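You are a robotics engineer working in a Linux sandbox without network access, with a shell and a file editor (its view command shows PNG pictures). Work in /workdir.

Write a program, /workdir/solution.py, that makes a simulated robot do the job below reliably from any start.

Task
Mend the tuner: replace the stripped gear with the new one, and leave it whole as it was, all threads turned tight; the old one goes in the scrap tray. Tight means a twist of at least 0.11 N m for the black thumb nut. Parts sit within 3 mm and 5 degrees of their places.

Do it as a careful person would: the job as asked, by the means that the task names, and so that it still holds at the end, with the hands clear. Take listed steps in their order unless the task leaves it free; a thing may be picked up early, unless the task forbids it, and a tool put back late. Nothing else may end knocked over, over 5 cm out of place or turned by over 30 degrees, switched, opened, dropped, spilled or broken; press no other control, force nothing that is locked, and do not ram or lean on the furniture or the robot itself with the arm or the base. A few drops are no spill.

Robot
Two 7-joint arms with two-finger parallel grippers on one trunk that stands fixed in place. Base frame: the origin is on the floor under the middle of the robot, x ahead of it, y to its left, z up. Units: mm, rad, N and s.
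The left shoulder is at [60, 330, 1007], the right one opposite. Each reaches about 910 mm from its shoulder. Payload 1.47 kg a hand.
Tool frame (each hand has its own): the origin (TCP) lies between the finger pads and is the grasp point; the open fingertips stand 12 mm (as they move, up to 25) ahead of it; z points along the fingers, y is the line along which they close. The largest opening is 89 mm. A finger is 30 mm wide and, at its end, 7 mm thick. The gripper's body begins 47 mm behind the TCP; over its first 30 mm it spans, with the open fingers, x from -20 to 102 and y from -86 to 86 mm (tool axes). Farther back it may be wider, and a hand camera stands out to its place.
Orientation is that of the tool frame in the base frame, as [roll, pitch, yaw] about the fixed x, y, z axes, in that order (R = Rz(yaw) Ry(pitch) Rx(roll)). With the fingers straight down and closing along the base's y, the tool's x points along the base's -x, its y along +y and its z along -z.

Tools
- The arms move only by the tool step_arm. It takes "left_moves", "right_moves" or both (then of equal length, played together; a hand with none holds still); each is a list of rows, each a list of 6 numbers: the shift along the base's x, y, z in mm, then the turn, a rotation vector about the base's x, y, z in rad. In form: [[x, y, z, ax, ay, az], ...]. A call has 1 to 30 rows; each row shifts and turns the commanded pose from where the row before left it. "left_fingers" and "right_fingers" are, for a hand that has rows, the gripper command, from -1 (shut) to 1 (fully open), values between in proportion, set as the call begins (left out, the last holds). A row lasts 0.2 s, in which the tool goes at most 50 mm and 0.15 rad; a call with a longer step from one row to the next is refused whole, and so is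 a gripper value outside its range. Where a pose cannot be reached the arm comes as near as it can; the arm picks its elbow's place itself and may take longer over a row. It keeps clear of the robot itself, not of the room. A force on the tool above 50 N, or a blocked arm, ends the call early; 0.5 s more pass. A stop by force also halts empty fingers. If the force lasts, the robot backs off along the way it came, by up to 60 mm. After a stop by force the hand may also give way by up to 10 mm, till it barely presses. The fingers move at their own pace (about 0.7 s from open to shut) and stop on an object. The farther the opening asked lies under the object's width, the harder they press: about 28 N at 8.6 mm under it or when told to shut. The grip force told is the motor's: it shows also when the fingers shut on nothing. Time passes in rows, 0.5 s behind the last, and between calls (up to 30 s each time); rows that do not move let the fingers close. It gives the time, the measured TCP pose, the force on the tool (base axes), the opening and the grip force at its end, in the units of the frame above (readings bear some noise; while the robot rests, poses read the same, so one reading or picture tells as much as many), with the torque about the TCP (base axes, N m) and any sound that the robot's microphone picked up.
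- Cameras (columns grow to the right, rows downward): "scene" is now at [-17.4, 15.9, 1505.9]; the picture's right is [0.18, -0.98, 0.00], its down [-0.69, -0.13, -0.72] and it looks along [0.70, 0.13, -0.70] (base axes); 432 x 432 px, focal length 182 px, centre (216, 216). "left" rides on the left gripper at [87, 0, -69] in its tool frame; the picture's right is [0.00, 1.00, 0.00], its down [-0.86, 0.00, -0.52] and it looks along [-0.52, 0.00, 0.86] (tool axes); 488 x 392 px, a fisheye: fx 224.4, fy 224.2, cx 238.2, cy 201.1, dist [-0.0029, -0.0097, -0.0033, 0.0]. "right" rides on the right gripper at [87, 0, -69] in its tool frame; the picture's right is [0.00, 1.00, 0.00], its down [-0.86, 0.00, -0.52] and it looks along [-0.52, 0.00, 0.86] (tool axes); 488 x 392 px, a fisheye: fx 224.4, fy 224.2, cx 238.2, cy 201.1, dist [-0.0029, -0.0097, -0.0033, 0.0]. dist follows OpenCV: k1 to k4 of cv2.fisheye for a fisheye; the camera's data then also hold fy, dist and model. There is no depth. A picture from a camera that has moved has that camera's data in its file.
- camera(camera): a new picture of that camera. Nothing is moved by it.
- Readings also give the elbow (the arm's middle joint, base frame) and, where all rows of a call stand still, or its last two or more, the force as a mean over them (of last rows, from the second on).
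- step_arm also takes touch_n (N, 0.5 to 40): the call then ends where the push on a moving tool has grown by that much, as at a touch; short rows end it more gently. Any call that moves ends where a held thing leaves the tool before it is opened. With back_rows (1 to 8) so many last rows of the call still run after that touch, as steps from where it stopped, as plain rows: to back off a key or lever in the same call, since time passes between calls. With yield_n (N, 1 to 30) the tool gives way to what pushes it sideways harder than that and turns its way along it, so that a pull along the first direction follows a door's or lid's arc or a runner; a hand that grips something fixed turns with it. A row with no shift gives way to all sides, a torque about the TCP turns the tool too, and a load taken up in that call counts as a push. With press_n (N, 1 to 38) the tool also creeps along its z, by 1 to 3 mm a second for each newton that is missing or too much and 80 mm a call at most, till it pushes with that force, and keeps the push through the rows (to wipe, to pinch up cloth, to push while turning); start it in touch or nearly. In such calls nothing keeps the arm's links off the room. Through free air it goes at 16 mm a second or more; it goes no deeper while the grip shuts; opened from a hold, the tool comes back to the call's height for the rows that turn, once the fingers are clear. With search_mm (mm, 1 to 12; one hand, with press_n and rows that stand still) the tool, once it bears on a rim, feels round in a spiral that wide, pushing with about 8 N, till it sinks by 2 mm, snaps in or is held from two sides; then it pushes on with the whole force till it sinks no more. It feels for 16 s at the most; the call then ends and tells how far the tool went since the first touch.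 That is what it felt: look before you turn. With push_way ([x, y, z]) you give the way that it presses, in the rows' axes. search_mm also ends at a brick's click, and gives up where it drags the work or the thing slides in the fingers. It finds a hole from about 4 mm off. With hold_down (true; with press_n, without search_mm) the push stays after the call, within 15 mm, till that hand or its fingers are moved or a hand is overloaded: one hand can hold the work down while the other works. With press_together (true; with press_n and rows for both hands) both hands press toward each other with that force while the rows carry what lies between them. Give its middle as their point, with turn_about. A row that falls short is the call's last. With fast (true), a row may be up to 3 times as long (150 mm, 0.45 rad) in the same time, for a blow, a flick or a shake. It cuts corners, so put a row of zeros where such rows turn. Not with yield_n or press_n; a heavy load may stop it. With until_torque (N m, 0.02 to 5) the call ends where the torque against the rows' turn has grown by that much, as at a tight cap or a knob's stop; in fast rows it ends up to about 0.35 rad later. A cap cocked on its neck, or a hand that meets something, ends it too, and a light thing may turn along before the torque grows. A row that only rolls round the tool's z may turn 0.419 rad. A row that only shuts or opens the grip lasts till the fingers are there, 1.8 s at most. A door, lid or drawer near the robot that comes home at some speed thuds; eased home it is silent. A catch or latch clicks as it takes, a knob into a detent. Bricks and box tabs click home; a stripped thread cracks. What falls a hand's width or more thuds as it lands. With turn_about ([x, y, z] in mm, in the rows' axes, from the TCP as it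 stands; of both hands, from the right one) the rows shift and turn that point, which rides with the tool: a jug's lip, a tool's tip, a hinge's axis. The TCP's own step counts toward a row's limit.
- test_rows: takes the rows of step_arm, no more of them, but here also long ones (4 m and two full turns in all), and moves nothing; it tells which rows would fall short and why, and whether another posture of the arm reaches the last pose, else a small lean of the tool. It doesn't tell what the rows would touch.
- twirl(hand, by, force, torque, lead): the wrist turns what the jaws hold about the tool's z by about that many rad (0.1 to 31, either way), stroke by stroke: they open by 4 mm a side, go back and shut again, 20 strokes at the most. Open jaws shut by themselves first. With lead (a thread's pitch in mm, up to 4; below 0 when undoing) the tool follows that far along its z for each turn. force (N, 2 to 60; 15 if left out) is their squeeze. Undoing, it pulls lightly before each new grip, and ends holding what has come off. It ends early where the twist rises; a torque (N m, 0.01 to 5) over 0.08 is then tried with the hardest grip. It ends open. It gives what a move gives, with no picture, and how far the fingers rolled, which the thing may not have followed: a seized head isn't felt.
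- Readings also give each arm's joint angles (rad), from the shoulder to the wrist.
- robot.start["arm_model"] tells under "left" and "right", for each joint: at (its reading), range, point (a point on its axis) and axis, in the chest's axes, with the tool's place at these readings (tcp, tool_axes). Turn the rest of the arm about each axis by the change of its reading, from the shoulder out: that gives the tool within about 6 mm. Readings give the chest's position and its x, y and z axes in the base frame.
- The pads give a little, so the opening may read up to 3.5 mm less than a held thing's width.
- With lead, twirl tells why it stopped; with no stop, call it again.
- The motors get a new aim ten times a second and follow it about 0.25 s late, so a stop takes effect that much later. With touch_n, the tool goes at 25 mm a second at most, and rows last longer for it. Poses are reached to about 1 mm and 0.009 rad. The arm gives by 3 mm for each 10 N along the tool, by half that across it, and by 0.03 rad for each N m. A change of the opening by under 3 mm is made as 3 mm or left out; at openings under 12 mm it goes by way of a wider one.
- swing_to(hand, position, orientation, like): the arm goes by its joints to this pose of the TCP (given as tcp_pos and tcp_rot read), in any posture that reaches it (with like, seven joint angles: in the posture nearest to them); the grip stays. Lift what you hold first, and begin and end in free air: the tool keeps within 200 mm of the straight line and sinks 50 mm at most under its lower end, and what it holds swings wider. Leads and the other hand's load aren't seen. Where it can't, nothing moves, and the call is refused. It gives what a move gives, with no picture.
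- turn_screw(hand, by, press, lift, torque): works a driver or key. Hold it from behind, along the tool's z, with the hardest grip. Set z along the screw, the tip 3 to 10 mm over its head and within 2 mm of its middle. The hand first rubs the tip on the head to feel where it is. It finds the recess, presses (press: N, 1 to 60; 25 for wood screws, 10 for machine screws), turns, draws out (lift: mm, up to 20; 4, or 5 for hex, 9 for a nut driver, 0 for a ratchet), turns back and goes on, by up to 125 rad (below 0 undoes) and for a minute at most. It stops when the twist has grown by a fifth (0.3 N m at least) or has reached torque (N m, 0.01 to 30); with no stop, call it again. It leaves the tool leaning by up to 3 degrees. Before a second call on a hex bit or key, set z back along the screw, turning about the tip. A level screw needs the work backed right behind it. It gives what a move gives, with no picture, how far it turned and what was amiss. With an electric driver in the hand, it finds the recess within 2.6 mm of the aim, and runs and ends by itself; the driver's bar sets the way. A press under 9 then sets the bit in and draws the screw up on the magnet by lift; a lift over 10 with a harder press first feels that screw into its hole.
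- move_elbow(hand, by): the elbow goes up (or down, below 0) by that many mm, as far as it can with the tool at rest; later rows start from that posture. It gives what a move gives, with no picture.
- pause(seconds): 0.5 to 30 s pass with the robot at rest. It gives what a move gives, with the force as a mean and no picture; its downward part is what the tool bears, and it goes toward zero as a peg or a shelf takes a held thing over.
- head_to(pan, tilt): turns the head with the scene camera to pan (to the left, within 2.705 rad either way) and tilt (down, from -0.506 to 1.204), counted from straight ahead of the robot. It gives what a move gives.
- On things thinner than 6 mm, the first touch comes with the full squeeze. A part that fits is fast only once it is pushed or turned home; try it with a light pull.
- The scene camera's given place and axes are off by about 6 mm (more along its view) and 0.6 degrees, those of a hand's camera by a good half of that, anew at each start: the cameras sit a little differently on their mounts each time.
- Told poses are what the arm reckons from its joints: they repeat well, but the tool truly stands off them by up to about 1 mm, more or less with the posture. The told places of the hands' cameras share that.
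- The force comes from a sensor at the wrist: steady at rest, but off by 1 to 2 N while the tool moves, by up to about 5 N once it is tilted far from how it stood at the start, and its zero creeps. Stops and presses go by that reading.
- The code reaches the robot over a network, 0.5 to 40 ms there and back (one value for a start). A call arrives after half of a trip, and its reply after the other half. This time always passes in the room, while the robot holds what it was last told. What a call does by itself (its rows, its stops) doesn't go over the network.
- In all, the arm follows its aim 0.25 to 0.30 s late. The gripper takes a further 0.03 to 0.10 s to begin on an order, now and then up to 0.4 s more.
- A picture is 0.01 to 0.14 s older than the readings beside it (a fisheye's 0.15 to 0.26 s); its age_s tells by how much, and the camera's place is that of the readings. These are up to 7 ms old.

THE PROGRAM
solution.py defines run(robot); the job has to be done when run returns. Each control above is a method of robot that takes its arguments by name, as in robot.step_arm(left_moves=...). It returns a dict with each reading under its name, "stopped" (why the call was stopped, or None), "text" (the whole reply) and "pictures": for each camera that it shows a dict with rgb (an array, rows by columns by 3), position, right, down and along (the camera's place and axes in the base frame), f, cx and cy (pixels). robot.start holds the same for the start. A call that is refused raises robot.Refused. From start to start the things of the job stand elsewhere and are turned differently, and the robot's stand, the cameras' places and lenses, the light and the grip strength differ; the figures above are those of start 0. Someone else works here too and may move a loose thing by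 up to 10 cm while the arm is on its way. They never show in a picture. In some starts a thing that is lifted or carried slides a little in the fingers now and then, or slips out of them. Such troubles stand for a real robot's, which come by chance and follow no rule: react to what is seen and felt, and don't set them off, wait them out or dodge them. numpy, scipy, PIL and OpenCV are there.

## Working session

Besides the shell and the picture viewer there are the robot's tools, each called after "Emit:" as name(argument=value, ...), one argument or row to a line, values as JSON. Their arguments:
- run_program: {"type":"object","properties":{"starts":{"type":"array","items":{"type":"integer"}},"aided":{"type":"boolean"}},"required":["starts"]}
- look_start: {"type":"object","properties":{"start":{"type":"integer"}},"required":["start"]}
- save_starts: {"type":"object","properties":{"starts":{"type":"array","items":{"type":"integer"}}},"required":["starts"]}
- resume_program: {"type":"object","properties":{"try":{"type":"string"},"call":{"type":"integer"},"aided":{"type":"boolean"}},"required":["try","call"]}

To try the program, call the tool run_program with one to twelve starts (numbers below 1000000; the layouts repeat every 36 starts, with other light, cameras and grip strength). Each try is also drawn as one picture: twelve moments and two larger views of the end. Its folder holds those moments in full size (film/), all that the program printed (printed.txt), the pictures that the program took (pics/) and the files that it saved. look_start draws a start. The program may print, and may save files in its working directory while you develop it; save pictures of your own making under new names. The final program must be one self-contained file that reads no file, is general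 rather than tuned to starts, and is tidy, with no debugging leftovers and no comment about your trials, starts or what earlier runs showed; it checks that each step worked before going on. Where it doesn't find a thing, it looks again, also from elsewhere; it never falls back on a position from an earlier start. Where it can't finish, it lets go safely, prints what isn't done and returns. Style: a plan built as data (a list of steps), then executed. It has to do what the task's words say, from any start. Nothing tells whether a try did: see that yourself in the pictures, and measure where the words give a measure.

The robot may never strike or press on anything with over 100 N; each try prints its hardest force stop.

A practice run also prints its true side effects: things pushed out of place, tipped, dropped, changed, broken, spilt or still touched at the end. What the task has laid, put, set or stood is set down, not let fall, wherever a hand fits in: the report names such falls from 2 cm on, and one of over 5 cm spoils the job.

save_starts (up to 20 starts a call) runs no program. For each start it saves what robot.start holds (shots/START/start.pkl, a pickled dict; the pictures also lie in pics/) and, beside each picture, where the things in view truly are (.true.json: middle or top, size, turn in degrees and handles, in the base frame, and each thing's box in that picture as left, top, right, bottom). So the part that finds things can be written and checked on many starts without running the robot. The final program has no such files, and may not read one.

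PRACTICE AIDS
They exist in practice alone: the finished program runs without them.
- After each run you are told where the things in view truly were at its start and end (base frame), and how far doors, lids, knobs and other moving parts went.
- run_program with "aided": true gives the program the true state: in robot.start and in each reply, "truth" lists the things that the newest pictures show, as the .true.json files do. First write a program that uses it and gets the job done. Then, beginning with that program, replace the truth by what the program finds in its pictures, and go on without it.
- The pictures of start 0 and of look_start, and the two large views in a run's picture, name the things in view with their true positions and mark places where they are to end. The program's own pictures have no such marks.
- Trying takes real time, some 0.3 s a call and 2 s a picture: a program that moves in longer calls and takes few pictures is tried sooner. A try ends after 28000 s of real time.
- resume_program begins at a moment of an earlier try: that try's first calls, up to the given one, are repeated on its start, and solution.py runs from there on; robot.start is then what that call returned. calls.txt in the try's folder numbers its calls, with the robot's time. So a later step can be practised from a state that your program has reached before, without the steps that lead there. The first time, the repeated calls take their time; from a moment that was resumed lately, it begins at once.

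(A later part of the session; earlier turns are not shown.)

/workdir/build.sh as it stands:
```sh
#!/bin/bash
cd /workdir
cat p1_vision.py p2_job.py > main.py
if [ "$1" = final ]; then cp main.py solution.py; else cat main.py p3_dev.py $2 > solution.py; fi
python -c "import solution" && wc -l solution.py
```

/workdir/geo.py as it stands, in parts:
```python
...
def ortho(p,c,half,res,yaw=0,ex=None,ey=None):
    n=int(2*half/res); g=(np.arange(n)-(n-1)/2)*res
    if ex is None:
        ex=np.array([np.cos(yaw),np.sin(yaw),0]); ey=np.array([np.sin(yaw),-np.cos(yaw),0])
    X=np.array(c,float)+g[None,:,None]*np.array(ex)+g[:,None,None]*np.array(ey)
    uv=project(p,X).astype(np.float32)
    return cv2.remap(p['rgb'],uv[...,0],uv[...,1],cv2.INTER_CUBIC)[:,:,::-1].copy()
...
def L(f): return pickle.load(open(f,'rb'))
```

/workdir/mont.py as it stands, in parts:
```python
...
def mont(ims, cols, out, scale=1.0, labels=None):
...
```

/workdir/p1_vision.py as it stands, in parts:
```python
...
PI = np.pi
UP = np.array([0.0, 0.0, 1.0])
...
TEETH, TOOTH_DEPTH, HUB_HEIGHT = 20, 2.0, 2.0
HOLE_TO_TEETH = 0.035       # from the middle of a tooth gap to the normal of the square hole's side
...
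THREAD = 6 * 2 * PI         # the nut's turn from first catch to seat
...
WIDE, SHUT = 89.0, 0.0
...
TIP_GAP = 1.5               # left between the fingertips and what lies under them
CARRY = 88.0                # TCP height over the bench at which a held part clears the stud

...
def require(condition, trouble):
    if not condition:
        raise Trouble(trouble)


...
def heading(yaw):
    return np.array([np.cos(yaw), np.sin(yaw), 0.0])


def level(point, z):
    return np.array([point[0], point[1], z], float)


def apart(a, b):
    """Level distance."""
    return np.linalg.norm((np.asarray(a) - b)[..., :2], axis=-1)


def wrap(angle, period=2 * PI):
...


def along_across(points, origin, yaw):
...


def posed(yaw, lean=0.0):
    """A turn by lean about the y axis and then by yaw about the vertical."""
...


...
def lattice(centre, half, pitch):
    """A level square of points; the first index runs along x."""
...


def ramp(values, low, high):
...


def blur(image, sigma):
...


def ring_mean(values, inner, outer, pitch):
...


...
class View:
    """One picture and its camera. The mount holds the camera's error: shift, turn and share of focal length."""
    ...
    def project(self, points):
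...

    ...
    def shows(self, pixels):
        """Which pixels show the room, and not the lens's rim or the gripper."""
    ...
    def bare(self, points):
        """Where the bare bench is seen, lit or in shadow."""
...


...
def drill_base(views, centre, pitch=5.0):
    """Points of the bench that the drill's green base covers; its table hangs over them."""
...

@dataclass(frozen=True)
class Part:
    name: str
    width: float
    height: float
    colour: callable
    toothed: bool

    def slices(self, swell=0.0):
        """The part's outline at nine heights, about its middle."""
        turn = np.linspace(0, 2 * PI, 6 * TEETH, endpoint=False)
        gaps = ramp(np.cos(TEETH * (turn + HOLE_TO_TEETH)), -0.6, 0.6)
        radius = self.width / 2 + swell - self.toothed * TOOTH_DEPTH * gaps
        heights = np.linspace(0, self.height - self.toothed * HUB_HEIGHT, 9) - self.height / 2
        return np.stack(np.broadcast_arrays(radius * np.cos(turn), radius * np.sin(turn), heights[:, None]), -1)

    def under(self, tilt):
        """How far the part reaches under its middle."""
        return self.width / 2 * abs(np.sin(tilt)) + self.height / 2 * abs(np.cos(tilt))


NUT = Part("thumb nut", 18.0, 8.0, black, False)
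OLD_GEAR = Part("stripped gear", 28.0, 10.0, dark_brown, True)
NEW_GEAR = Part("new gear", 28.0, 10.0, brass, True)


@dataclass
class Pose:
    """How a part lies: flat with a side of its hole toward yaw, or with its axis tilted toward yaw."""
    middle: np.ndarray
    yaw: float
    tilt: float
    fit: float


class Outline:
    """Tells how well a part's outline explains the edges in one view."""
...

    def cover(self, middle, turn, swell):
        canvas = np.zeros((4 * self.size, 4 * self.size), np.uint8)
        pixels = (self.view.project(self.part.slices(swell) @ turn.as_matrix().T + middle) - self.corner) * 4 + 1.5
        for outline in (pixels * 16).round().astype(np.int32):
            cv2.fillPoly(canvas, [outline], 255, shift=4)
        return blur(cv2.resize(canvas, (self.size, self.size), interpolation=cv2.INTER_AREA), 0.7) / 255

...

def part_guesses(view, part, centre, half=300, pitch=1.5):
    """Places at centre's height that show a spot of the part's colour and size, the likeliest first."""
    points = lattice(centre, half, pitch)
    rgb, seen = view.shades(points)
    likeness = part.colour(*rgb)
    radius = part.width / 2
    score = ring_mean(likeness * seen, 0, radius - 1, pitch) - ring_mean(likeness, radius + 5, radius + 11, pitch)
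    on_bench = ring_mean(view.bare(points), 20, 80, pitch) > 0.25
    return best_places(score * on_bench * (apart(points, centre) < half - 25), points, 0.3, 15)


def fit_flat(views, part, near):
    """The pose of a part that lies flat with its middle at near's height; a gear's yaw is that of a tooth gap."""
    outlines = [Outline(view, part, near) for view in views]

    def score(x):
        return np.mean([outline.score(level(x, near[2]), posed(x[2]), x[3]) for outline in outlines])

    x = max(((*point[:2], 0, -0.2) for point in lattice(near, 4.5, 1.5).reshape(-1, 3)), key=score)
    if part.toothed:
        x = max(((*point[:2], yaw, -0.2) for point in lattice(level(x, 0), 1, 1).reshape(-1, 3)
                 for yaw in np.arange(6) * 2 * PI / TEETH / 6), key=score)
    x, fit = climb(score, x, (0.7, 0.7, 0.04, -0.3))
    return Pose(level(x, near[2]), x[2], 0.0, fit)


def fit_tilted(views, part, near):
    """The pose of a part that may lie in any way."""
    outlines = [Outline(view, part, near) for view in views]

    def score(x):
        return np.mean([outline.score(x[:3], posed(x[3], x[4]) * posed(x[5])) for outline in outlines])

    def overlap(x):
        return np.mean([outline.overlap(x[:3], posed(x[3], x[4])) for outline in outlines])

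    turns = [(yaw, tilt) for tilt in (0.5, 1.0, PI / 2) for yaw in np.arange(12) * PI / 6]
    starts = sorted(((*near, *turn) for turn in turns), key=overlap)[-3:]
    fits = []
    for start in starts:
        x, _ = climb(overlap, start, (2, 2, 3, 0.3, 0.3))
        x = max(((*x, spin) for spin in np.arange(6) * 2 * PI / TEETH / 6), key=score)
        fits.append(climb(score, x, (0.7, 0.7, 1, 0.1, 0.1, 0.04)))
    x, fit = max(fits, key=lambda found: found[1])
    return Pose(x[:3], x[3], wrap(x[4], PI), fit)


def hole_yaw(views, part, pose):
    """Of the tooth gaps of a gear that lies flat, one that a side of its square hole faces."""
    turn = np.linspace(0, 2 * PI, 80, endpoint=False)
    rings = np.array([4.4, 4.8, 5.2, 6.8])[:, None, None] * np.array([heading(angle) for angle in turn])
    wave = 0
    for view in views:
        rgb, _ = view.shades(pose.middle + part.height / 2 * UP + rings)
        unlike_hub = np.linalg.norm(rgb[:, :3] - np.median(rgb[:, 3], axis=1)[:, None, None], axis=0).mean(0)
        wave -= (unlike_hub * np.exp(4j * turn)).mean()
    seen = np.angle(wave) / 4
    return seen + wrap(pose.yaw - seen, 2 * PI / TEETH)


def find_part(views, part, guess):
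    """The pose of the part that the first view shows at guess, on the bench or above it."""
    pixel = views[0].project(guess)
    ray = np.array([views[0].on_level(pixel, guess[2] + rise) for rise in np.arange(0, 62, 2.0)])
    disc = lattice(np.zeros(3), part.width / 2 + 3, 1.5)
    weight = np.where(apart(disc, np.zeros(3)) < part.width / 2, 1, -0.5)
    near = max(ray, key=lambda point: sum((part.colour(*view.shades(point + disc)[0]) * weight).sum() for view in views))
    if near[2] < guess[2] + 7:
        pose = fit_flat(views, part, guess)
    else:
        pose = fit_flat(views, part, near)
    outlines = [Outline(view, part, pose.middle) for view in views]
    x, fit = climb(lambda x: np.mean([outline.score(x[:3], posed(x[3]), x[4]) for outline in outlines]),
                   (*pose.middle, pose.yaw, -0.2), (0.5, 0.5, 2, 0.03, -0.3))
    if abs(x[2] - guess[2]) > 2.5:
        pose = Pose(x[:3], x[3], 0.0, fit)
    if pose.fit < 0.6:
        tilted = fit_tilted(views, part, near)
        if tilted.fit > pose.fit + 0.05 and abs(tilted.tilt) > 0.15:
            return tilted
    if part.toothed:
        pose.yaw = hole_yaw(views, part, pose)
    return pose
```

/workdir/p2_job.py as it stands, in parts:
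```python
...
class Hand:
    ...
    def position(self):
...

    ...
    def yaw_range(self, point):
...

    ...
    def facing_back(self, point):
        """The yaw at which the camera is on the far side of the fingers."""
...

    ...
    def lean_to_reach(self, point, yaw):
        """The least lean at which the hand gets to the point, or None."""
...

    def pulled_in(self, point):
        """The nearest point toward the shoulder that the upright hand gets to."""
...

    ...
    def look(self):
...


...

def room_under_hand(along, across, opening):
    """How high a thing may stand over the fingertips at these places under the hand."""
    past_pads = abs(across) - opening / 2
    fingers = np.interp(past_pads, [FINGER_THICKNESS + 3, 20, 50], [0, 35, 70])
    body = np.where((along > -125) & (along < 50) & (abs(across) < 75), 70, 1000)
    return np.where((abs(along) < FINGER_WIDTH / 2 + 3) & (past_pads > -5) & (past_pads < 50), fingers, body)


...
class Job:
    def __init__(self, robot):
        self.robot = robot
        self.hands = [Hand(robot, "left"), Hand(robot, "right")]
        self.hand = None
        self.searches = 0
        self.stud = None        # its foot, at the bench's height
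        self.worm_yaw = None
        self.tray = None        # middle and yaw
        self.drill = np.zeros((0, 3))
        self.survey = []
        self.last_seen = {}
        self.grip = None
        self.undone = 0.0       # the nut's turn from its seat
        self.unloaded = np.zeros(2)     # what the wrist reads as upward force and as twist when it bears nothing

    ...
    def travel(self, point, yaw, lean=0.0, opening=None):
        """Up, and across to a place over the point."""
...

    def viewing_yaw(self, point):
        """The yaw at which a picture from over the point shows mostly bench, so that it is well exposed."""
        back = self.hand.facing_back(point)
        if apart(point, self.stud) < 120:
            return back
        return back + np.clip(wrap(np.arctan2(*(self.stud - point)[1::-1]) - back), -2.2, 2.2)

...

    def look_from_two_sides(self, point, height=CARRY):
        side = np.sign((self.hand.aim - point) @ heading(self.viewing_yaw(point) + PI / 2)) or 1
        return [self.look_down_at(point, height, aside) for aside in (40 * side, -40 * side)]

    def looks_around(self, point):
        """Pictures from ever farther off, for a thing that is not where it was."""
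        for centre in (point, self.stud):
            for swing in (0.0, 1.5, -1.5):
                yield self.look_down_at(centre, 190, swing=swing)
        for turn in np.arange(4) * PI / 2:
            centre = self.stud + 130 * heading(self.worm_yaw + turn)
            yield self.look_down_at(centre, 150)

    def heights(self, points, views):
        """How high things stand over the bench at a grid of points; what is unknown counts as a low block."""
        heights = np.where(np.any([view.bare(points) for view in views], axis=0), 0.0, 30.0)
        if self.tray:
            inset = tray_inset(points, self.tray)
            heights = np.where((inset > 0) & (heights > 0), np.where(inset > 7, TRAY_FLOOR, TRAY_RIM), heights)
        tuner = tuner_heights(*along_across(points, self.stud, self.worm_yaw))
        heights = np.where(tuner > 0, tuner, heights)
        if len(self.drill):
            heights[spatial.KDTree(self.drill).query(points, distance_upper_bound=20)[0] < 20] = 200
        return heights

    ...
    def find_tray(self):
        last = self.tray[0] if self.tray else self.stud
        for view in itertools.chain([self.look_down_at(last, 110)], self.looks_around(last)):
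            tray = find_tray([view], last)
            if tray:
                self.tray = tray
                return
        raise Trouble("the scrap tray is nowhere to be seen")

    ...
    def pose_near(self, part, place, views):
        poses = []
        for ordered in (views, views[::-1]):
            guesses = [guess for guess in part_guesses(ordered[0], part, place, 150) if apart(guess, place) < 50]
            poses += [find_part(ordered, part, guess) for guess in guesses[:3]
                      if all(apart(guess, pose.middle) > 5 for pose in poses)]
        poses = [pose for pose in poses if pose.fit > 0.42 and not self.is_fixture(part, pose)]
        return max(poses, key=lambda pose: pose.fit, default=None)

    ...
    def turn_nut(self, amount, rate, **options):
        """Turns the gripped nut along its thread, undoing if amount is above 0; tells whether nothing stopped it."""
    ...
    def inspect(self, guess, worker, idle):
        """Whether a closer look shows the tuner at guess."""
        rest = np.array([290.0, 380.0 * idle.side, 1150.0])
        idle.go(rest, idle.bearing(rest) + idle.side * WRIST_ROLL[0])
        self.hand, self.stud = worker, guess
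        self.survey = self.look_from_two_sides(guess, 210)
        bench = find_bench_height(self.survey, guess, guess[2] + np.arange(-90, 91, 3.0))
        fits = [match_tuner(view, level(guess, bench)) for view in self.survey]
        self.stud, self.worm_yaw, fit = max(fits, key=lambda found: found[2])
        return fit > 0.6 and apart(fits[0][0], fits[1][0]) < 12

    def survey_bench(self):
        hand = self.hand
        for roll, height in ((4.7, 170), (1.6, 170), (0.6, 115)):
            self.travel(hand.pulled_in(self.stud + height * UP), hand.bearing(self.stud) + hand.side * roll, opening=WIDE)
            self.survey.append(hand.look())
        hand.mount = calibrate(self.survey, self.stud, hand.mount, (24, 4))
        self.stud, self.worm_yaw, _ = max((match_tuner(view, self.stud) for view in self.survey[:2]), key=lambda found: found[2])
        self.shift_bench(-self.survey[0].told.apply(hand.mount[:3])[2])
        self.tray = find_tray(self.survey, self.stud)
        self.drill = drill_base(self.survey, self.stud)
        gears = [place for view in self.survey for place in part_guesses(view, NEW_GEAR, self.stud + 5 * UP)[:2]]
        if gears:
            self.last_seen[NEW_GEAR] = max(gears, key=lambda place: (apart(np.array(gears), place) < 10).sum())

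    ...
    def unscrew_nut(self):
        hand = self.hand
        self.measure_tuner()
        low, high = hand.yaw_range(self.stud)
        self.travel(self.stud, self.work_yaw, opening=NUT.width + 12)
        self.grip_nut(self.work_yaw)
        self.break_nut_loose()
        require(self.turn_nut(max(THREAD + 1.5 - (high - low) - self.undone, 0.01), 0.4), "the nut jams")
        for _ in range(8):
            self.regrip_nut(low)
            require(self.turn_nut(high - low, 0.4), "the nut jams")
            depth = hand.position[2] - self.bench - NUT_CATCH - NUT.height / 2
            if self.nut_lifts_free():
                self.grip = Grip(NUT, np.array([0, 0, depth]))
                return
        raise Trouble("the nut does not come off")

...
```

```bash
cd /workdir && grep -A42 "==== put the str" runs/020_start10/log.txt | head -60 | grep -v part_guesses | cut -c1-230; grep -A45 "==== take the thumb" runs/020_start3/log.txt | cut -c1-170 | head -50
```

```text
 192.1 #103 ==== put the stripped gear in the scrap tray
 195.4 #105 v16 measure_tuner/_look2 tcp [578.5 -30.5 949. ] yaw 3.93 open 88.4  
 195.4 match_plate -> ([634.6  26.2 861.1], -2.36, 0.34)
 198.3 #108 v17 take/_look2 tcp [637.6  29.  950.2] yaw 3.92 open 42.3  
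 198.3 fit_flat (v17) stripped gear [634.6  26.2 906.1] -> Pose[[635.89  27.15 906.1 ] yaw 7.3 tilt 0.00 fit 0.50]
 204.7 #112 STOP stopped in row 4 (left hand): the held thing left the tool; the commanded pose is now the measured one ([674.3, 74.2, 971.1], [-0.2, 0.0, -0.4], [-0.01, -0.02, -0.01])
 204.7 TROUBLE the part slipped out of the fingers @ scrap_old_gear/find_tray/look_down_at/travel/go/move/<genexpr>/step
 204.7 #112 ==== get the hand clear
 205.7 #113 ==== put the stripped gear in the scrap tray
 208.6 #115 v18 look_down_at/_look2 tcp [597.3 144.9 949.2] yaw 2.74 open 88.7  {old: ([679, 77, 870], -139, 22)}
 210.1 #117 v19 look_down_at/_look2 tcp [566.   71.7 949.2] yaw 2.74 open 88.7  
 210.1 fit_flat (v18, v19) stripped gear [677.43  75.34 866.1 ] -> Pose[[677.81  76.16 866.1 ] yaw 4.2 tilt 0.00 fit 0.56]
 210.1 find_part (v18, v19) stripped gear [677.43  75.34 866.1 ] -> Pose[[677.81  76.16 866.1 ] yaw 22.2 tilt 0.00 fit 0.56]
 210.1 fit_flat (v18, v19) stripped gear [684.93  40.84 866.1 ] -> Pose[[689.03  35.37 866.1 ] yaw 8.9 tilt 0.00 fit 0.25]
 210.1 find_part (v18, v19) stripped gear [684.93  40.84 866.1 ] -> Pose[[689.99  34.9  863.55] yaw 8.4 tilt 0.00 fit 0.27]
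 210.1 fit_flat (v18, v19) stripped gear [650.62  54.64 896.1 ] -> Pose[[651.9   56.21 896.1 ] yaw 0.5 tilt 0.00 fit 0.17]
 210.1 find_part (v18, v19) stripped gear [644.43  40.84 866.1 ] -> Pose[[665.34  65.84 933.25] yaw 25.3 tilt -0.86 fit 0.24]
 210.1 fit_flat (v19, v18) stripped gear [626.46  62.2  896.1 ] -> Pose[[633.48  62.62 896.1 ] yaw 3.1 tilt 0.00 fit 0.20]
 210.1 find_part (v19, v18) stripped gear [621.93  67.84 866.1 ] -> Pose[[617.23  52.92 906.37] yaw 132.7 tilt 1.07 fit 0.41]
 210.1 choose_grip  stripped gear Pose[[677.81  76.16 866.1 ] yaw 22.2 tilt 0.00 fit 0.56] (v18, v19) -> (3.84, 0.00, -9.00, False)
 219.1 #120 v20 take/_look2 tcp [685.4  81.9 910.2] yaw 3.84 open 41.7  
 219.1 fit_flat (v20) stripped gear [677.81  76.16 866.1 ] -> Pose[[675.51  72.85 866.1 ] yaw 4.5 tilt 0.00 fit 0.54]
 219.1 TROUBLE the stripped gear has moved @ scrap_old_gear/take_old_gear/pick_up/take
 219.1 #120 ==== get the hand clear
 221.8 #122 ==== put the stripped gear in the scrap tray
 224.6 #124 v21 look_down_at/_look2 tcp [603.  149.9 948.8] yaw 2.75 open 88.7  
 226.0 #126 v22 look_down_at/_look2 tcp [573.1  75.8 948.9] yaw 2.75 open 88.7  
 226.0 fit_flat (v21, v22) stripped gear [677.81  76.16 866.1 ] -> Pose[[678.24  76.8  866.1 ] yaw 2.8 tilt 0.00 fit 0.52]
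 226.0 find_part (v21, v22) stripped gear [677.81  76.16 866.1 ] -> Pose[[677.61  76.1  870.03] yaw 40.1 tilt 0.00 fit 0.58]
 226.0 fit_flat (v21, v22) stripped gear [686.81  40.16 866.1 ] -> Pose[[689.52  35.18 866.1 ] yaw 11.6 tilt 0.00 fit 0.26]
 226.0 find_part (v21, v22) stripped gear [686.81  40.16 866.1 ] -> Pose[[689.52  35.18 866.1 ] yaw 11.6 tilt 0.00 fit 0.26]
 226.0 fit_flat (v21, v22) stripped gear [646.31  71.66 866.1 ] -> Pose[[647.43  78.89 866.1 ] yaw -6.0 tilt 0.00 fit 0.27]
 226.0 find_part (v21, v22) stripped gear [646.31  71.66 866.1 ] -> Pose[[647.47  79.73 861.36] yaw -24.0 tilt 0.00 fit 0.30]
 226.0 fit_flat (v22, v21) stripped gear [631.74  66.36 888.1 ] -> Pose[[637.06  69.27 888.1 ] yaw 1.4 tilt 0.00 fit 0.23]
 226.0 find_part (v22, v21) stripped gear [628.31  70.16 866.1 ] -> Pose[[637.3   69.03 889.04] yaw 1.5 tilt 0.00 fit 0.23]
 226.0 choose_grip  stripped gear Pose[[677.61  76.1  870.03] yaw 40.1 tilt 0.00 fit 0.58] (v21, v22) -> (3.84, 0.00, -4.50, True)
 234.9 #129 v23 take/_look2 tcp [681.   79.2 913.3] yaw 3.84 open 41.7  
 234.9 fit_flat (v23) stripped gear [677.61  76.1  870.03] -> Pose[[677.63  74.95 870.03] yaw 4.1 tilt 0.00 fit 0.55]
 236.9 #130 STOP stopped in row 6 (left hand): the force on the tool changed by as much as was asked; the commanded pose now li ([681.1, 77.7, 893.0], [0.2, 0.5, 0.7], [-0.08, 0.0, 0.0])
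 238.2 #132 v24 take/_look2 tcp [681.1  77.7 893.9] yaw 3.84 open 27.5 HELD [-1.29 -0.21 23.9 ] tilt 22 twist 2.1 {old: ([680, 77, 870], -138, 22)}
 238.2 fit_flat (v24) stripped gear [677.67  74.78 870.03] -> Pose[[678.42  74.91 870.03] yaw 4.5 tilt 0.00 fit 0.39]
 238.2 seen_in_hand  v24 23.87 -> ([-3.84  0.38 23.87], 0.01)
 239.8 #133 STOP stopped in row 5 (left hand): the held thing left the tool; the commanded pose is now the measured one ([680.8, 77.9, 949.0], [0.0, 0.4, -0.4], [-0.07, 0.0, 0.0])
 239.8 TROUBLE the part slipped out of the fingers @ scrap_old_gear/take_old_gear/pick_up/take/rise/go/move/<genexpr>/step
 239.8 #133 ==== get the hand clear
 240.7 #134 ==== put the stripped gear in the scrap tray
 243.5 #136 v25 look_down_at/_look2 tcp [603.3 149.5 949. ] yaw 2.75 open 88.4  {old: ([685, 86, 865], -148, 0)}
 245.2 #138 v26 look_down_at/_look2 tcp [573.   74.8 948.8] yaw 2.75 open 88.4  
 245.2 fit_flat (v25, v26) stripped gear [684.12  85.61 866.1 ] -> Pose[[683.45  84.98 866.1 ] yaw 13.0 tilt 0.00 fit 0.76]
 245.2 find_part (v25, v26) stripped gear [684.12  85.61 866.1 ] -> Pose[[683.45  84.98 866.1 ] yaw 31.0 tilt 0.00 fit 0.76]
 245.2 fit_flat (v25, v26) stripped gear [685.62  42.11 866.1 ] -> Pose[[689.7   35.27 866.1 ] yaw 9.8 tilt 0.00 fit 0.26]
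 245.2 find_part (v25, v26) stripped gear [685.62  42.11 866.1 ] -> Pose[[689.7   35.27 866.1 ] yaw -8.2 tilt 0.00 fit 0.26]
 245.2 fit_flat (v25, v26) stripped gear [646.62  70.61 866.1 ] -> Pose[[642.43  72.43 866.1 ] yaw 13.0 tilt 0.00 fit 0.16]
 245.2 find_part (v25, v26) stripped gear [646.62  70.61 866.1 ] -> Pose[[634.37  62.53 899.26] yaw 26.1 tilt 0.34 fit 0.25]
  70.8 #39 ==== take the thumb nut off
  81.1 #41 v13 measure_tuner/_look2 tcp [507.8  42.3 948.5] yaw 3.93 open 89.0  
  81.1 match_plate -> ([565.04  98.33 860.5 ], -2.35, 0.36)
  86.3 #45 grip_nut undone 0.0 tcp [565.2  97.8 936.4] open 17.9 grasp 21.1 F [ 0.3 -0.4  0.3] unloaded [0. 0.]
  88.2 twist 0.13 undone 0.13 -> 0.030
  89.0 twist 0.13 undone 0.26 -> 0.080
  95.2 #52 grip_nut undone 0.3 tcp [564.9  98.3 936.2] open 17.6 grasp 21.1 F [0.2 0.3 0. ] unloaded [0. 0.]
  95.9 twist 0.13 undone 0.39 -> 0.110
  96.6 twist 0.13 undone 0.52 -> 0.070
  98.5 twist 0.13 undone 0.13 -> 0.020
  99.3 twist 0.13 undone 0.26 -> 0.150
 100.0 twist 0.13 undone 0.39 -> 0.110
 100.8 twist 0.13 undone 0.52 -> 0.050
 102.7 twist 0.13 undone 0.13 -> 0.000
 103.4 twist 0.13 undone 0.26 -> 0.010
 104.1 twist 0.13 undone 0.39 -> 0.010
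 104.9 twist 0.13 undone 0.52 -> 0.010
 104.9 break_nut_loose  -> None
 112.8 #69 grip_nut undone 2.3 tcp [564.8  98.3 935.8] open 17.6 grasp 21.1 F [-0.1 -0.3  0.2] unloaded [0. 0.]
 122.1 #74 grip_nut undone 7.5 tcp [565.3  98.5 936.7] open 17.9 grasp 20.6 F [ 0.  -0.3  0.2] unloaded [0.05 0.  ]
 131.4 #79 grip_nut undone 12.7 tcp [565.3  98.6 938.5] open 17.9 grasp 21.1 F [-0.1 -0.3  0. ] unloaded [ 0.08 -0.01]
 140.7 #84 grip_nut undone 17.9 tcp [564.8  98.4 939.7] open 17.9 grasp 21.0 F [-0.5 -0.5  0.3] unloaded [ 0.19 -0.  ]
 150.0 #89 grip_nut undone 23.1 tcp [565.2  98.8 940.3] open 17.9 grasp 20.7 F [-0.1  0.   0.5] unloaded [ 0.19 -0.  ]
 159.3 #94 grip_nut undone 28.3 tcp [565.3  98.4 940.8] open 17.9 grasp 21.2 F [-0.1 -0.1  0.2] unloaded [ 0.15 -0.  ]
 168.8 #99 grip_nut undone 33.5 tcp [565.2  97.9 941.2] open 17.9 grasp 20.8 F [ 0.7 -0.4  1.4] unloaded [ 0.17 -0.  ]
 173.7 #104 grip_nut undone 34.0 tcp [565.   98.2 940.2] open 17.6 grasp 21.1 F [ 0.1 -0.3  0.2] unloaded [ 0.24 -0.01]
 180.0 lift F [-0.1 -0.5  0. ] [ 0.24 -0.01] [564.6  97.8 946.1] True
 180.0 nut_lifts_free  -> True
 180.0 #107 ==== lay the thumb nut aside
 180.0 free_spot  38.00 -> ([619.04  42.33 860.5 ], 38.21)
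 188.8 #112 STOP stopped in row 12 (left hand): the force on the tool changed by as much as was asked; the commanded pose now l ([619.0, 43.0, 885.9], [-0.4, -0.3, 0.6], 
 196.8 #116 v14 look_down_at/_look2 tcp [551.9 122.2 948.3] yaw 2.67 open 88.3  {nut: ([620, 43, 864], -6, 0), old: ([565, 99, 905], -135, 0)}
 198.2 #118 v15 look_down_at/_look2 tcp [514.5  51.4 948. ] yaw 2.67 open 88.3  
 198.2 part_guesses v14 thumb nut [619.03  43.02 864.5 ] 150 -> ([619.03  43.02 864.5 ], [527.53  83.52 864.5 ])
 198.2 fit_flat (v14, v15) thumb nut [619.03  43.02 864.5 ] -> Pose[[618.55  42.74 864.5 ] yaw 2.4 tilt 0.00 fit 0.87]
 198.2 find_part (v14, v15) thumb nut [619.03  43.02 864.5 ] -> Pose[[618.55  42.74 864.5 ] yaw 2.4 tilt 0.00 fit 0.87]
 198.2 part_guesses v15 thumb nut [619.03  43.02 864.5 ] 150 -> ([542.53 110.52 864.5 ], [617.53  43.02 864.5 ])
 198.2 #118 ==== put the stripped gear in the scrap tray
 201.4 #120 v16 measure_tuner/_look2 tcp [509.   42.1 948.6] yaw 3.93 open 88.3  
 201.4 match_plate -> ([564.34  97.64 860.5 ], -2.36, 0.37)
 204.1 #123 v17 take/_look2 tcp [567.6 100.4 948.9] yaw 3.92 open 41.9  
 204.1 fit_flat (v17) stripped gear [564.34  97.64 905.5 ] -> Pose[[565.06  98.85 905.5 ] yaw 7.7 tilt 0.00 fit 0.51]
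 210.6 #128 v18 look_down_at/_look2 tcp [603.  128.4 970.5] yaw 3.80 open 27.5 HELD [-3.8  -0.03 20.51] tilt 0 twist 1.0 {old: ([600, 126, 950], -141, 0)}
 210.6 find_tray -> ([682.81 191.21 867.96], 0.90)
 213.0 #130 v19 scrap_old_gear/_look2 tcp [687.8 190.5 948.7] yaw 2.92 open 27.5 HELD [-5.01 -0.5  20.7 ] tilt 0 twist 0.5 {old: ([683, 192, 928], 168, 0)}
 213.0 tray_is_at -> True
```

```bash
cd /workdir && cat > showfind.py <<'E'
import sys,re
from geo import *; from mont import mont
def views_after(run, marker, n=2):
    out=[]; on=False
    for l in open(run+'/log.txt'):
        if marker in l: on=True
        m=re.search(r'#\d+ v(\d+) ',l)
        if on and m: out.append(int(m.group(1)))
    return out[:n]
if __name__=='__main__':
    ims=[]; o=[]
    for s in sys.argv[3:]:
        for n in views_after(s,sys.argv[1]):
            d=L(f'{s}/v{n:03d}.pkl'); c=np.array(d['known'][sys.argv[2]]['centre'])+[0,0,4]
            ims.append(cv2.resize(d['pic']['rgb'][:,:,::-1],(400,321))); o.append(ortho(d['pic'],c,30,0.15))
    rows=[]
    for k in range(0,len(ims),4): rows+=ims[k:k+4]+o[k:k+4]
    mont(rows,4,'v/a.png',1.0)
E
python showfind.py "==== seat the new" new runs/020_start{7,10,16,17}; for s in 7 10 16 17; do grep -A8 "==== seat the new" runs/020_start$s/log.txt | head -9 | grep "find_part\|guesses" | cut -c1-160; done
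```

```text
 226.6 part_guesses v22 new gear [502.16 -55.38 865.2 ] 150 -> ([500.66 -56.88 865.2 ])
 226.6 find_part (v22, v23) new gear [500.66 -56.88 865.2 ] -> Pose[[504.1 -62.7 865.2] yaw -16.4 tilt 0.00 fit 0.35]
 226.6 part_guesses v23 new gear [502.16 -55.38 865.2 ] 150 -> ([500.66 -56.88 865.2 ])
 226.6 find_part (v23, v22) new gear [500.66 -56.88 865.2 ] -> Pose[[504.1 -62.7 865.2] yaw -16.4 tilt 0.00 fit 0.35]
 283.1 part_guesses v33 new gear [526.89  28.33 866.1 ] 150 -> ([525.39  26.83 866.1 ])
 283.1 find_part (v33, v34) new gear [525.39  26.83 866.1 ] -> Pose[[524.56  27.91 866.1 ] yaw -17.0 tilt 0.00 fit 0.39]
 283.1 part_guesses v34 new gear [526.89  28.33 866.1 ] 150 -> ()
 283.1 part_guesses v33 new gear [526.89  28.33 866.1 ] -> ([525.39  26.83 866.1 ])
 283.1 part_guesses v34 new gear [526.89  28.33 866.1 ] -> ()
 220.2 part_guesses v22 new gear [ 543.09 -267.96  865.1 ] 150 -> ()
 220.2 part_guesses v23 new gear [ 543.09 -267.96  865.1 ] 150 -> ()
 220.2 part_guesses v22 new gear [ 543.09 -267.96  865.1 ] -> ()
 220.2 part_guesses v23 new gear [ 543.09 -267.96  865.1 ] -> ()
 222.0 part_guesses v24 new gear [ 543.09 -267.96  865.1 ] -> ([ 541.59 -270.96  865.1 ], [ 763.59 -324.96  865.1 ])
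 278.1 part_guesses v28 new gear [467.09  26.64 865.3 ] 150 -> ([465.59  26.64 865.3 ])
 278.1 find_part (v28, v29) new gear [465.59  26.64 865.3 ] -> Pose[[466.86  25.81 865.3 ] yaw -10.6 tilt 0.00 fit 0.41]
 278.1 part_guesses v29 new gear [467.09  26.64 865.3 ] 150 -> ([467.09  25.14 865.3 ])
 278.1 part_guesses v28 new gear [467.09  26.64 865.3 ] -> ([465.59  26.64 865.3 ])
 278.1 part_guesses v29 new gear [467.09  26.64 865.3 ] -> ([467.09  25.14 865.3 ])
```

View /workdir/v/a.png

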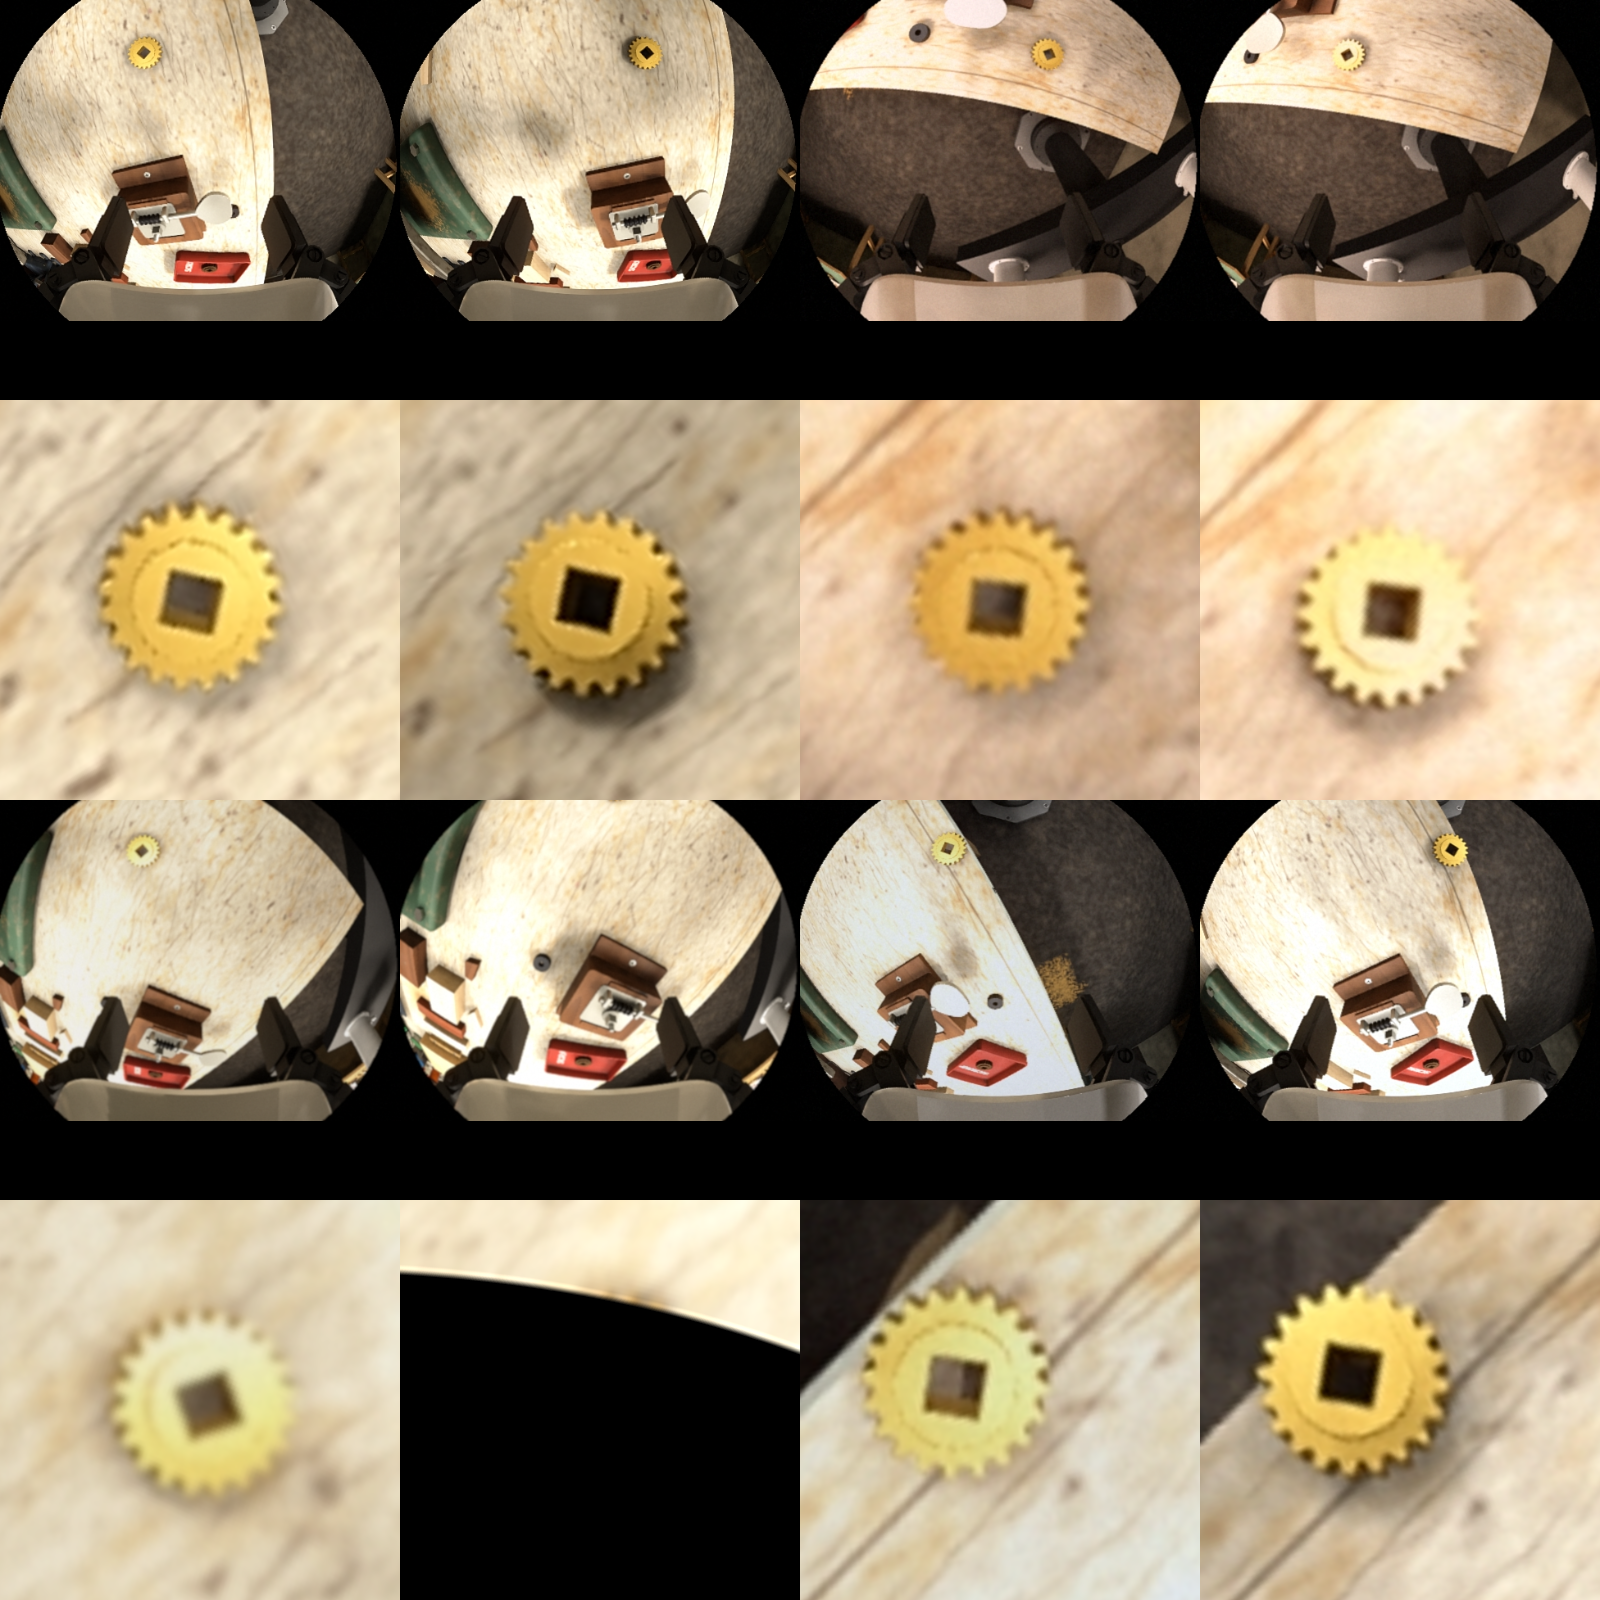

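```bash
cd /workdir && python - <<'E'
p=open('p1_vision.py').read()
a=p.index("@dataclass(frozen=True)\nclass Part"); b=p.index("@dataclass\nclass Pose")
p=p[:a]+'''@dataclass(frozen=True)
class Part:
    name: str
    width: float
    height: float
    colour: callable
    toothed: bool = False
    hole: float = 0.0       # the side of a square hole that shows well

    def slices(self, swell):
        """The part's outline at nine heights, about its middle."""
        turn = np.linspace(0, 2 * PI, 6 * TEETH, endpoint=False)
        gaps = ramp(np.cos(TEETH * (turn + HOLE_TO_TEETH)), -0.6, 0.6)
        radius = self.width / 2 + swell - self.toothed * TOOTH_DEPTH * gaps
        heights = np.linspace(0, self.height - self.toothed * HUB_HEIGHT, 9) - self.height / 2
        return np.stack(np.broadcast_arrays(radius * np.cos(turn), radius * np.sin(turn), heights[:, None]), -1)

    def mouth(self):
        """The corners of the hole in the part's top."""
        return np.array([[(1, 1, 1), (-1, 1, 1), (-1, -1, 1), (1, -1, 1)]]) * [self.hole, self.hole, self.height] / 2

    def spins(self):
        """Turns about its axis in which the part looks different, in steps of a sixth of a tooth."""
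        return np.arange(6 * TEETH // 4 if self.hole else 6 if self.toothed else 1) * 2 * PI / TEETH / 6

    def under(self, tilt):
        """How far the part reaches under its middle."""
        return self.width / 2 * abs(np.sin(tilt)) + self.height / 2 * abs(np.cos(tilt))


NUT = Part("thumb nut", 18.0, 8.0, black)
OLD_GEAR = Part("stripped gear", 28.0, 10.0, dark_brown, True)
NEW_GEAR = Part("new gear", 28.0, 10.0, brass, True, 8.2)


'''+p[b:]
a=p.index("    def cover(self"); b=p.index("def part_guesses")
p=p[:a]+'''    def cover(self, shapes, middle, turn):
        canvas = np.zeros((4 * self.size, 4 * self.size), np.uint8)
        pixels = (self.view.project(shapes @ turn.as_matrix().T + middle) - self.corner) * 4 + 1.5
        for outline in (pixels * 16).round().astype(np.int32):
            cv2.fillPoly(canvas, [outline], 255, shift=4)
        return blur(cv2.resize(canvas, (self.size, self.size), interpolation=cv2.INTER_AREA), 0.7) / 255

    def explains(self, cover):
        mean = blur(cover, 2)
        spread = blur(cover ** 2, 2) - mean ** 2
        joint = blur(self.colour * cover[..., None], 2) - self.mean * mean[..., None]
        return ((joint ** 2).sum(-1) / self.spread).sum() / (spread.sum() + 1)

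    def score(self, middle, turn, swell=-0.2):
        features = [self.part.slices(np.clip(swell, -0.8, 0.5))] + [self.part.mouth()] * bool(self.part.hole)
        return np.mean([self.explains(self.cover(shapes, middle, turn)) for shapes in features])

    def overlap(self, middle, turn):
        cover = self.cover(self.part.slices(0), middle, turn)
        return 2 * (cover * self.likeness).sum() / (cover.sum() + self.likeness.sum() + 1)


'''+p[b:]
p=p.replace('''    if part.toothed:
        x = max(((*point[:2], yaw, -0.2) for point in lattice(level(x, 0), 1, 1).reshape(-1, 3)
                 for yaw in np.arange(6) * 2 * PI / TEETH / 6), key=score)
''','''    x = max(((*point[:2], spin, -0.2) for point in lattice(level(x, 0), 1, 1).reshape(-1, 3) for spin in part.spins()), key=score)
''')
p=p.replace("for spin in np.arange(6) * 2 * PI / TEETH / 6), key=score)","for spin in part.spins()), key=score)")
p=p.replace("; a gear's yaw is that of a tooth gap.",".")
a=p.index("def hole_yaw"); b=p.index("def find_part")
p=p[:a]+p[b:]
p=p.replace('''    if part.toothed:
        pose.yaw = hole_yaw(views, part, pose)
''','')
open('p1_vision.py','w').write(p)
E
cat > t_gear.py <<'E'
import glob,sys,time,pickle,numpy as np
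from multiprocessing import Pool
from p1_vision import *
def one(f):
    d=pickle.load(open(f,'rb'))
    if 'new' not in d['known'] or not np.any(d['mount']): return
    t=d['known']['new']; c=np.array(t['centre'])
    v=View(d['pic'],d['mount'],d['opening'])
    if c[2]>866 or v.position[2]>1040 or apart(c,v.position)>110 or not v.shows(v.project(c+np.array([[15,0,0],[-15,0,0],[0,15,0],[0,-15,0]]))).all(): return
    t0=time.time(); g=level(c+[1.5,-1,0],d['stud'][2]+5)
    p=fit_flat([v],NEW_GEAR,g); o=Outline(v,NEW_GEAR,p.middle)
    sub=[o.explains(o.cover(s,p.middle,posed(p.yaw))) for s in (NEW_GEAR.slices(-.2),NEW_GEAR.mouth())]
    gs=[x for x in part_guesses(v,NEW_GEAR,g,150) if apart(x,c)<8]
    return f[5:], np.round(p.middle-c,1)[:2], round(np.degrees(wrap(p.yaw-np.radians(t['yaw']),PI/2)),1), round(p.fit,2), np.round(sub,2), len(gs), round(time.time()-t0,2)
if __name__=='__main__':
    fs=sorted(f for a in sys.argv[1:] for f in glob.glob(a+'/v*.pkl'))
    seen={}
    for r in Pool(8).map(one,fs):
        if r:
            k=r[0].split('/')[0]; seen[k]=seen.get(k,0)+1
            if seen[k]<=5: print(*r)
E
nproc; python t_gear.py 'runs/015*' 'runs/020*'
```

```text
2
015_start16/v031.pkl [-1.2  1.4] 0.3 0.67 [0.44 0.86] 1 2.08
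015_start16/v032.pkl [-0.8  0.4] -1.4 0.59 [0.18 0.88] 0 2.09
015_start16/v033.pkl [-0.8  0.5] -0.7 0.62 [0.22 0.88] 0 2.19
015_start16/v044.pkl [-1.2  1.2] 0.0 0.67 [0.43 0.88] 1 1.94
015_start16/v045.pkl [-0.9  1. ] -0.6 0.62 [0.22 0.89] 0 2.0
015_start3/v023.pkl [-0.4  0.3] 0.2 0.77 [0.73 0.8 ] 1 1.93
015_start3/v030.pkl [-0.1  0.1] 0.4 0.77 [0.79 0.75] 1 1.9
015_start3/v061.pkl [-0.5  0.2] 0.6 0.77 [0.78 0.76] 1 1.82
015_start3/v092.pkl [-0.2  0.4] 0.5 0.76 [0.77 0.74] 1 1.76
015_start3/v123.pkl [-0.4  0.3] 0.5 0.74 [0.79 0.7 ] 1 1.8
020_start10/v008.pkl [-1.7 -1. ] 0.2 0.69 [0.5  0.87] 1 1.69
020_start10/v009.pkl [-2.7 -1.9] -1.8 0.68 [0.61 0.77] 1 2.26
020_start10/v012.pkl [-0.5 -0.4] -0.3 0.77 [0.46 0.91] 0 3.88
020_start10/v015.pkl [-0.9  0.5] 0.2 0.76 [0.66 0.84] 1 1.8
020_start10/v033.pkl [-1.   0.3] -0.9 0.67 [0.46 0.88] 1 1.83
020_start16/v022.pkl [-0.6  1.4] -1.1 0.65 [0.29 0.89] 0 2.0
020_start16/v038.pkl [-0.6  1.4] -0.8 0.67 [0.31 0.89] 0 1.93
020_start16/v054.pkl [-0.7  1.2] -1.4 0.63 [0.28 0.85] 0 1.73
020_start16/v068.pkl [-0.2  1.4] -1.9 0.67 [0.33 0.88] 0 2.01
020_start16/v082.pkl [-0.8  1.4] -1.7 0.67 [0.31 0.88] 0 2.1
020_start17/v008.pkl [-0.1 -1.2] -0.3 0.65 [0.45 0.85] 1 1.8
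020_start17/v009.pkl [ 0.2 -1.9] -1.0 0.71 [0.55 0.86] 1 2.81
020_start17/v028.pkl [0.2 0.5] -0.0 0.57 [0.27 0.87] 1 1.95
020_start17/v029.pkl [ 0.2 -0.7] -0.9 0.65 [0.39 0.91] 1 1.88
020_start17/v042.pkl [-0.2  0.1] -0.4 0.65 [0.4 0.9] 1 2.02
020_start31/v017.pkl [-0.3  0.2] 0.2 0.71 [0.45 0.89] 0 1.83
020_start31/v019.pkl [0.4 1. ] -0.2 0.78 [0.72 0.83] 1 1.78
020_start31/v021.pkl [0.1 0.6] -0.5 0.77 [0.7  0.82] 1 1.62
020_start31/v023.pkl [0.2 0.9] 0.0 0.76 [0.72 0.8 ] 1 0.97
020_start31/v025.pkl [0.2 0.7] -0.1 0.76 [0.7  0.81] 1 0.77
020_start7/v008.pkl [ 0.3 -0.3] -0.2 0.67 [0.44 0.87] 1 0.43
020_start7/v009.pkl [ 0.5 -0.6] -0.3 0.66 [0.42 0.87] 1 0.62
020_start7/v012.pkl [1.7 1.2] -0.1 0.68 [0.62 0.72] 1 2.29
020_start7/v022.pkl [0.3 0.6] -0.6 0.61 [0.36 0.87] 1 1.75
020_start7/v023.pkl [0.4 0.3] -0.8 0.62 [0.31 0.88] 1 1.49
```

```bash
cd /workdir && python - <<'E'
p=open('p1_vision.py').read()
p=p.replace('''    on_bench = ring_mean''','''    if part.hole:
        light = rgb[0] + rgb[1]
        dark_middle = 1 - ring_mean(light, 0, 3, pitch) / (ring_mean(light, 7, 11, pitch) + 0.1)
        score = np.maximum(score, dark_middle * ring_mean(seen * ramp(light, 1.5, 1.8), 7, 11, pitch) ** 4)
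    on_bench = ring_mean''')
p=p.replace("CARRY = 88.0 ","STAND_OFF = 65.0            # from a thing that is looked at to the TCP\nCARRY = 88.0 ")
open('p1_vision.py','w').write(p)
j=open('p2_job.py').read()
a=j.index("    def viewing_yaw"); b=j.index("    def looks_around")
j=j[:a]+'''    def hits_drill(self, place, yaw):
        along, across = along_across(self.drill, place, yaw)
        return ((along > -120) & (along < 45) & (abs(across) < np.interp(along, [-90, -40], [55, 95]))).any()

    def viewing_yaw(self, point):
        """A yaw at which the hand has room to look at the point and sees much bench, which keeps the exposure right."""
        hand = self.hand

        def cost(yaw):
            places = [viewpoint(level(point, self.bench + CARRY), yaw, aside) for aside in (-40, 40)]
            bench = (apart(self.bare, point + 100 * heading(yaw)) < 120).sum() / 450
            return sum(5 * self.hits_drill(place, yaw) + apart(place, hand.pulled_in(place)) / 40 for place in places) \\
                - bench + 0.08 * abs(yaw - hand.yaw) + 0.08 * abs(yaw - hand.facing_back(point))

        return min(np.linspace(*hand.yaw_range(point), 23)[1:-1], key=cost)

    def look_down_at(self, point, yaw, height=CARRY, aside=0.0):
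        hand = self.hand
        place = viewpoint(level(point, self.bench + height), yaw, aside)
        while self.hits_drill(place, yaw):
            place += 5 * heading(np.arctan2(*(place - self.drill.mean(0))[1::-1]))
        lean = hand.lean_to_reach(place + 20 * UP, yaw)
        if lean is None or abs(lean) > 0.5:
            place, lean = hand.pulled_in(place), 0.0
        self.travel(place, yaw, lean, None if self.grip else WIDE)
        return hand.look()

    def look_from_two_sides(self, point, height=CARRY):
        yaw = self.viewing_yaw(point)
        side = np.sign((self.hand.aim - point) @ heading(yaw + PI / 2)) or 1
        return [self.look_down_at(point, yaw, height, aside) for aside in (40 * side, -40 * side)]

'''+j[b:]
a=j.index("    def looks_around"); b=j.index("    def heights")
j=j[:a]+'''    def looks_around(self, point):
        """Pictures from ever farther off, for a thing that is not where it was."""
        for centre in (point, self.stud):
            for swing in (0.0, 2.1, -2.1):
                yield self.look_down_at(centre, self.hand.facing_back(centre) + swing, 190)
        for turn in np.arange(4) * PI / 2:
            centre = self.stud + 130 * heading(self.worm_yaw + turn)
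            yield self.look_down_at(centre, self.hand.facing_back(centre), 150)

'''+j[b:]
j=j.replace('''def room_under_hand(''','''def viewpoint(point, yaw, aside):
    return point + STAND_OFF * heading(yaw) + aside * heading(yaw + PI / 2)


def room_under_hand(''')
j=j.replace("        self.drill = np.zeros((0, 3))\n","        self.drill = np.zeros((0, 3))   # points of the bench under the drill\n        self.bare = np.zeros((0, 3))    # and points of bare bench, 10 mm apart\n")
j=j.replace('''        last = self.tray[0] if self.tray else self.stud
        for view in itertools.chain([self.look_down_at(last, 110)], self.looks_around(last)):
''','''        last = level(self.tray[0] if self.tray else self.stud, self.bench)
        yaw = self.hand.facing_back(last)
        for view in itertools.chain([self.look_down_at(last + 30 * heading(yaw), yaw, 110)], self.looks_around(last)):
''')
j=j.replace('''        self.drill = drill_base(self.survey, self.stud)
''','''        self.drill = drill_base(self.survey, self.stud)
        points = lattice(self.stud, 400, 10)
        self.bare = points[np.any([view.bare(points) for view in self.survey], axis=0)]
''')
j=j.replace("self.survey = self.look_from_two_sides(guess, 210)","""yaw = worker.facing_back(guess)
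        self.survey = [self.look_down_at(guess + 30 * heading(yaw), yaw, 210, aside) for aside in (40, -40)]""")
j=j.replace("pose.fit > 0.42 and not","pose.fit > 0.45 and not")
j=j.replace("def look_from_two_sides(self, point, height=CARRY):","def look_from_two_sides(self, point):").replace("self.look_down_at(point, yaw, height, aside) for aside in (40 * side","self.look_down_at(point, yaw, CARRY, aside) for aside in (40 * side")
j=j.replace('''        require(self.turn_nut(max(THREAD + 1.5 - (high - low) - self.undone, 0.01), 0.4), "the nut jams")
''','''        require(self.turn_nut(max(THREAD + 1.5 - (high - low) - self.undone, 0.01), 0.4), "the nut jams")
''')
open('p2_job.py','w').write(j)
E
cat > t_guess.py <<'E'
import glob,sys,time,pickle,numpy as np
from multiprocessing import Pool
from p1_vision import *
def one(f):
    d=pickle.load(open(f,'rb'))
    if 'new' not in d['known'] or not np.any(d['mount']): return
    t=d['known']['new']; c=np.array(t['centre'])
    v=View(d['pic'],d['mount'],d['opening'])
    if c[2]>866 or apart(c,v.position)>250 or not v.shows(v.project(c+np.array([[15,0,0],[-15,0,0],[0,15,0],[0,-15,0]]))).all(): return
    gs=part_guesses(v,NEW_GEAR,level(c,865))
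    rank=[k for k,x in enumerate(gs) if apart(x,c)<8]
    return f[5:], rank[0] if rank else -1, len(gs), round(v.position[2]), round(apart(c,v.position))
if __name__=='__main__':
    fs=sorted(f for a in sys.argv[1:] for f in glob.glob(a+'/v0[0-4]*.pkl'))
    R=[r for r in Pool(2).map(one,fs) if r]
    print(len(R), np.bincount([r[1]+1 for r in R]), np.bincount([r[2] for r in R]))
    print([r for r in R if r[1]!=0][:20])
E
python t_guess.py 'runs/015*' 'runs/020*'; ./build.sh dev
```

```text
155 [  3 152] [  3 144   6   2]
[('020_start10/v021.pkl', -1, 0, 1021, 180), ('020_start10/v025.pkl', -1, 0, 1021, 180), ('020_start10/v032.pkl', -1, 0, 1021, 223)]
1379 solution.py
```

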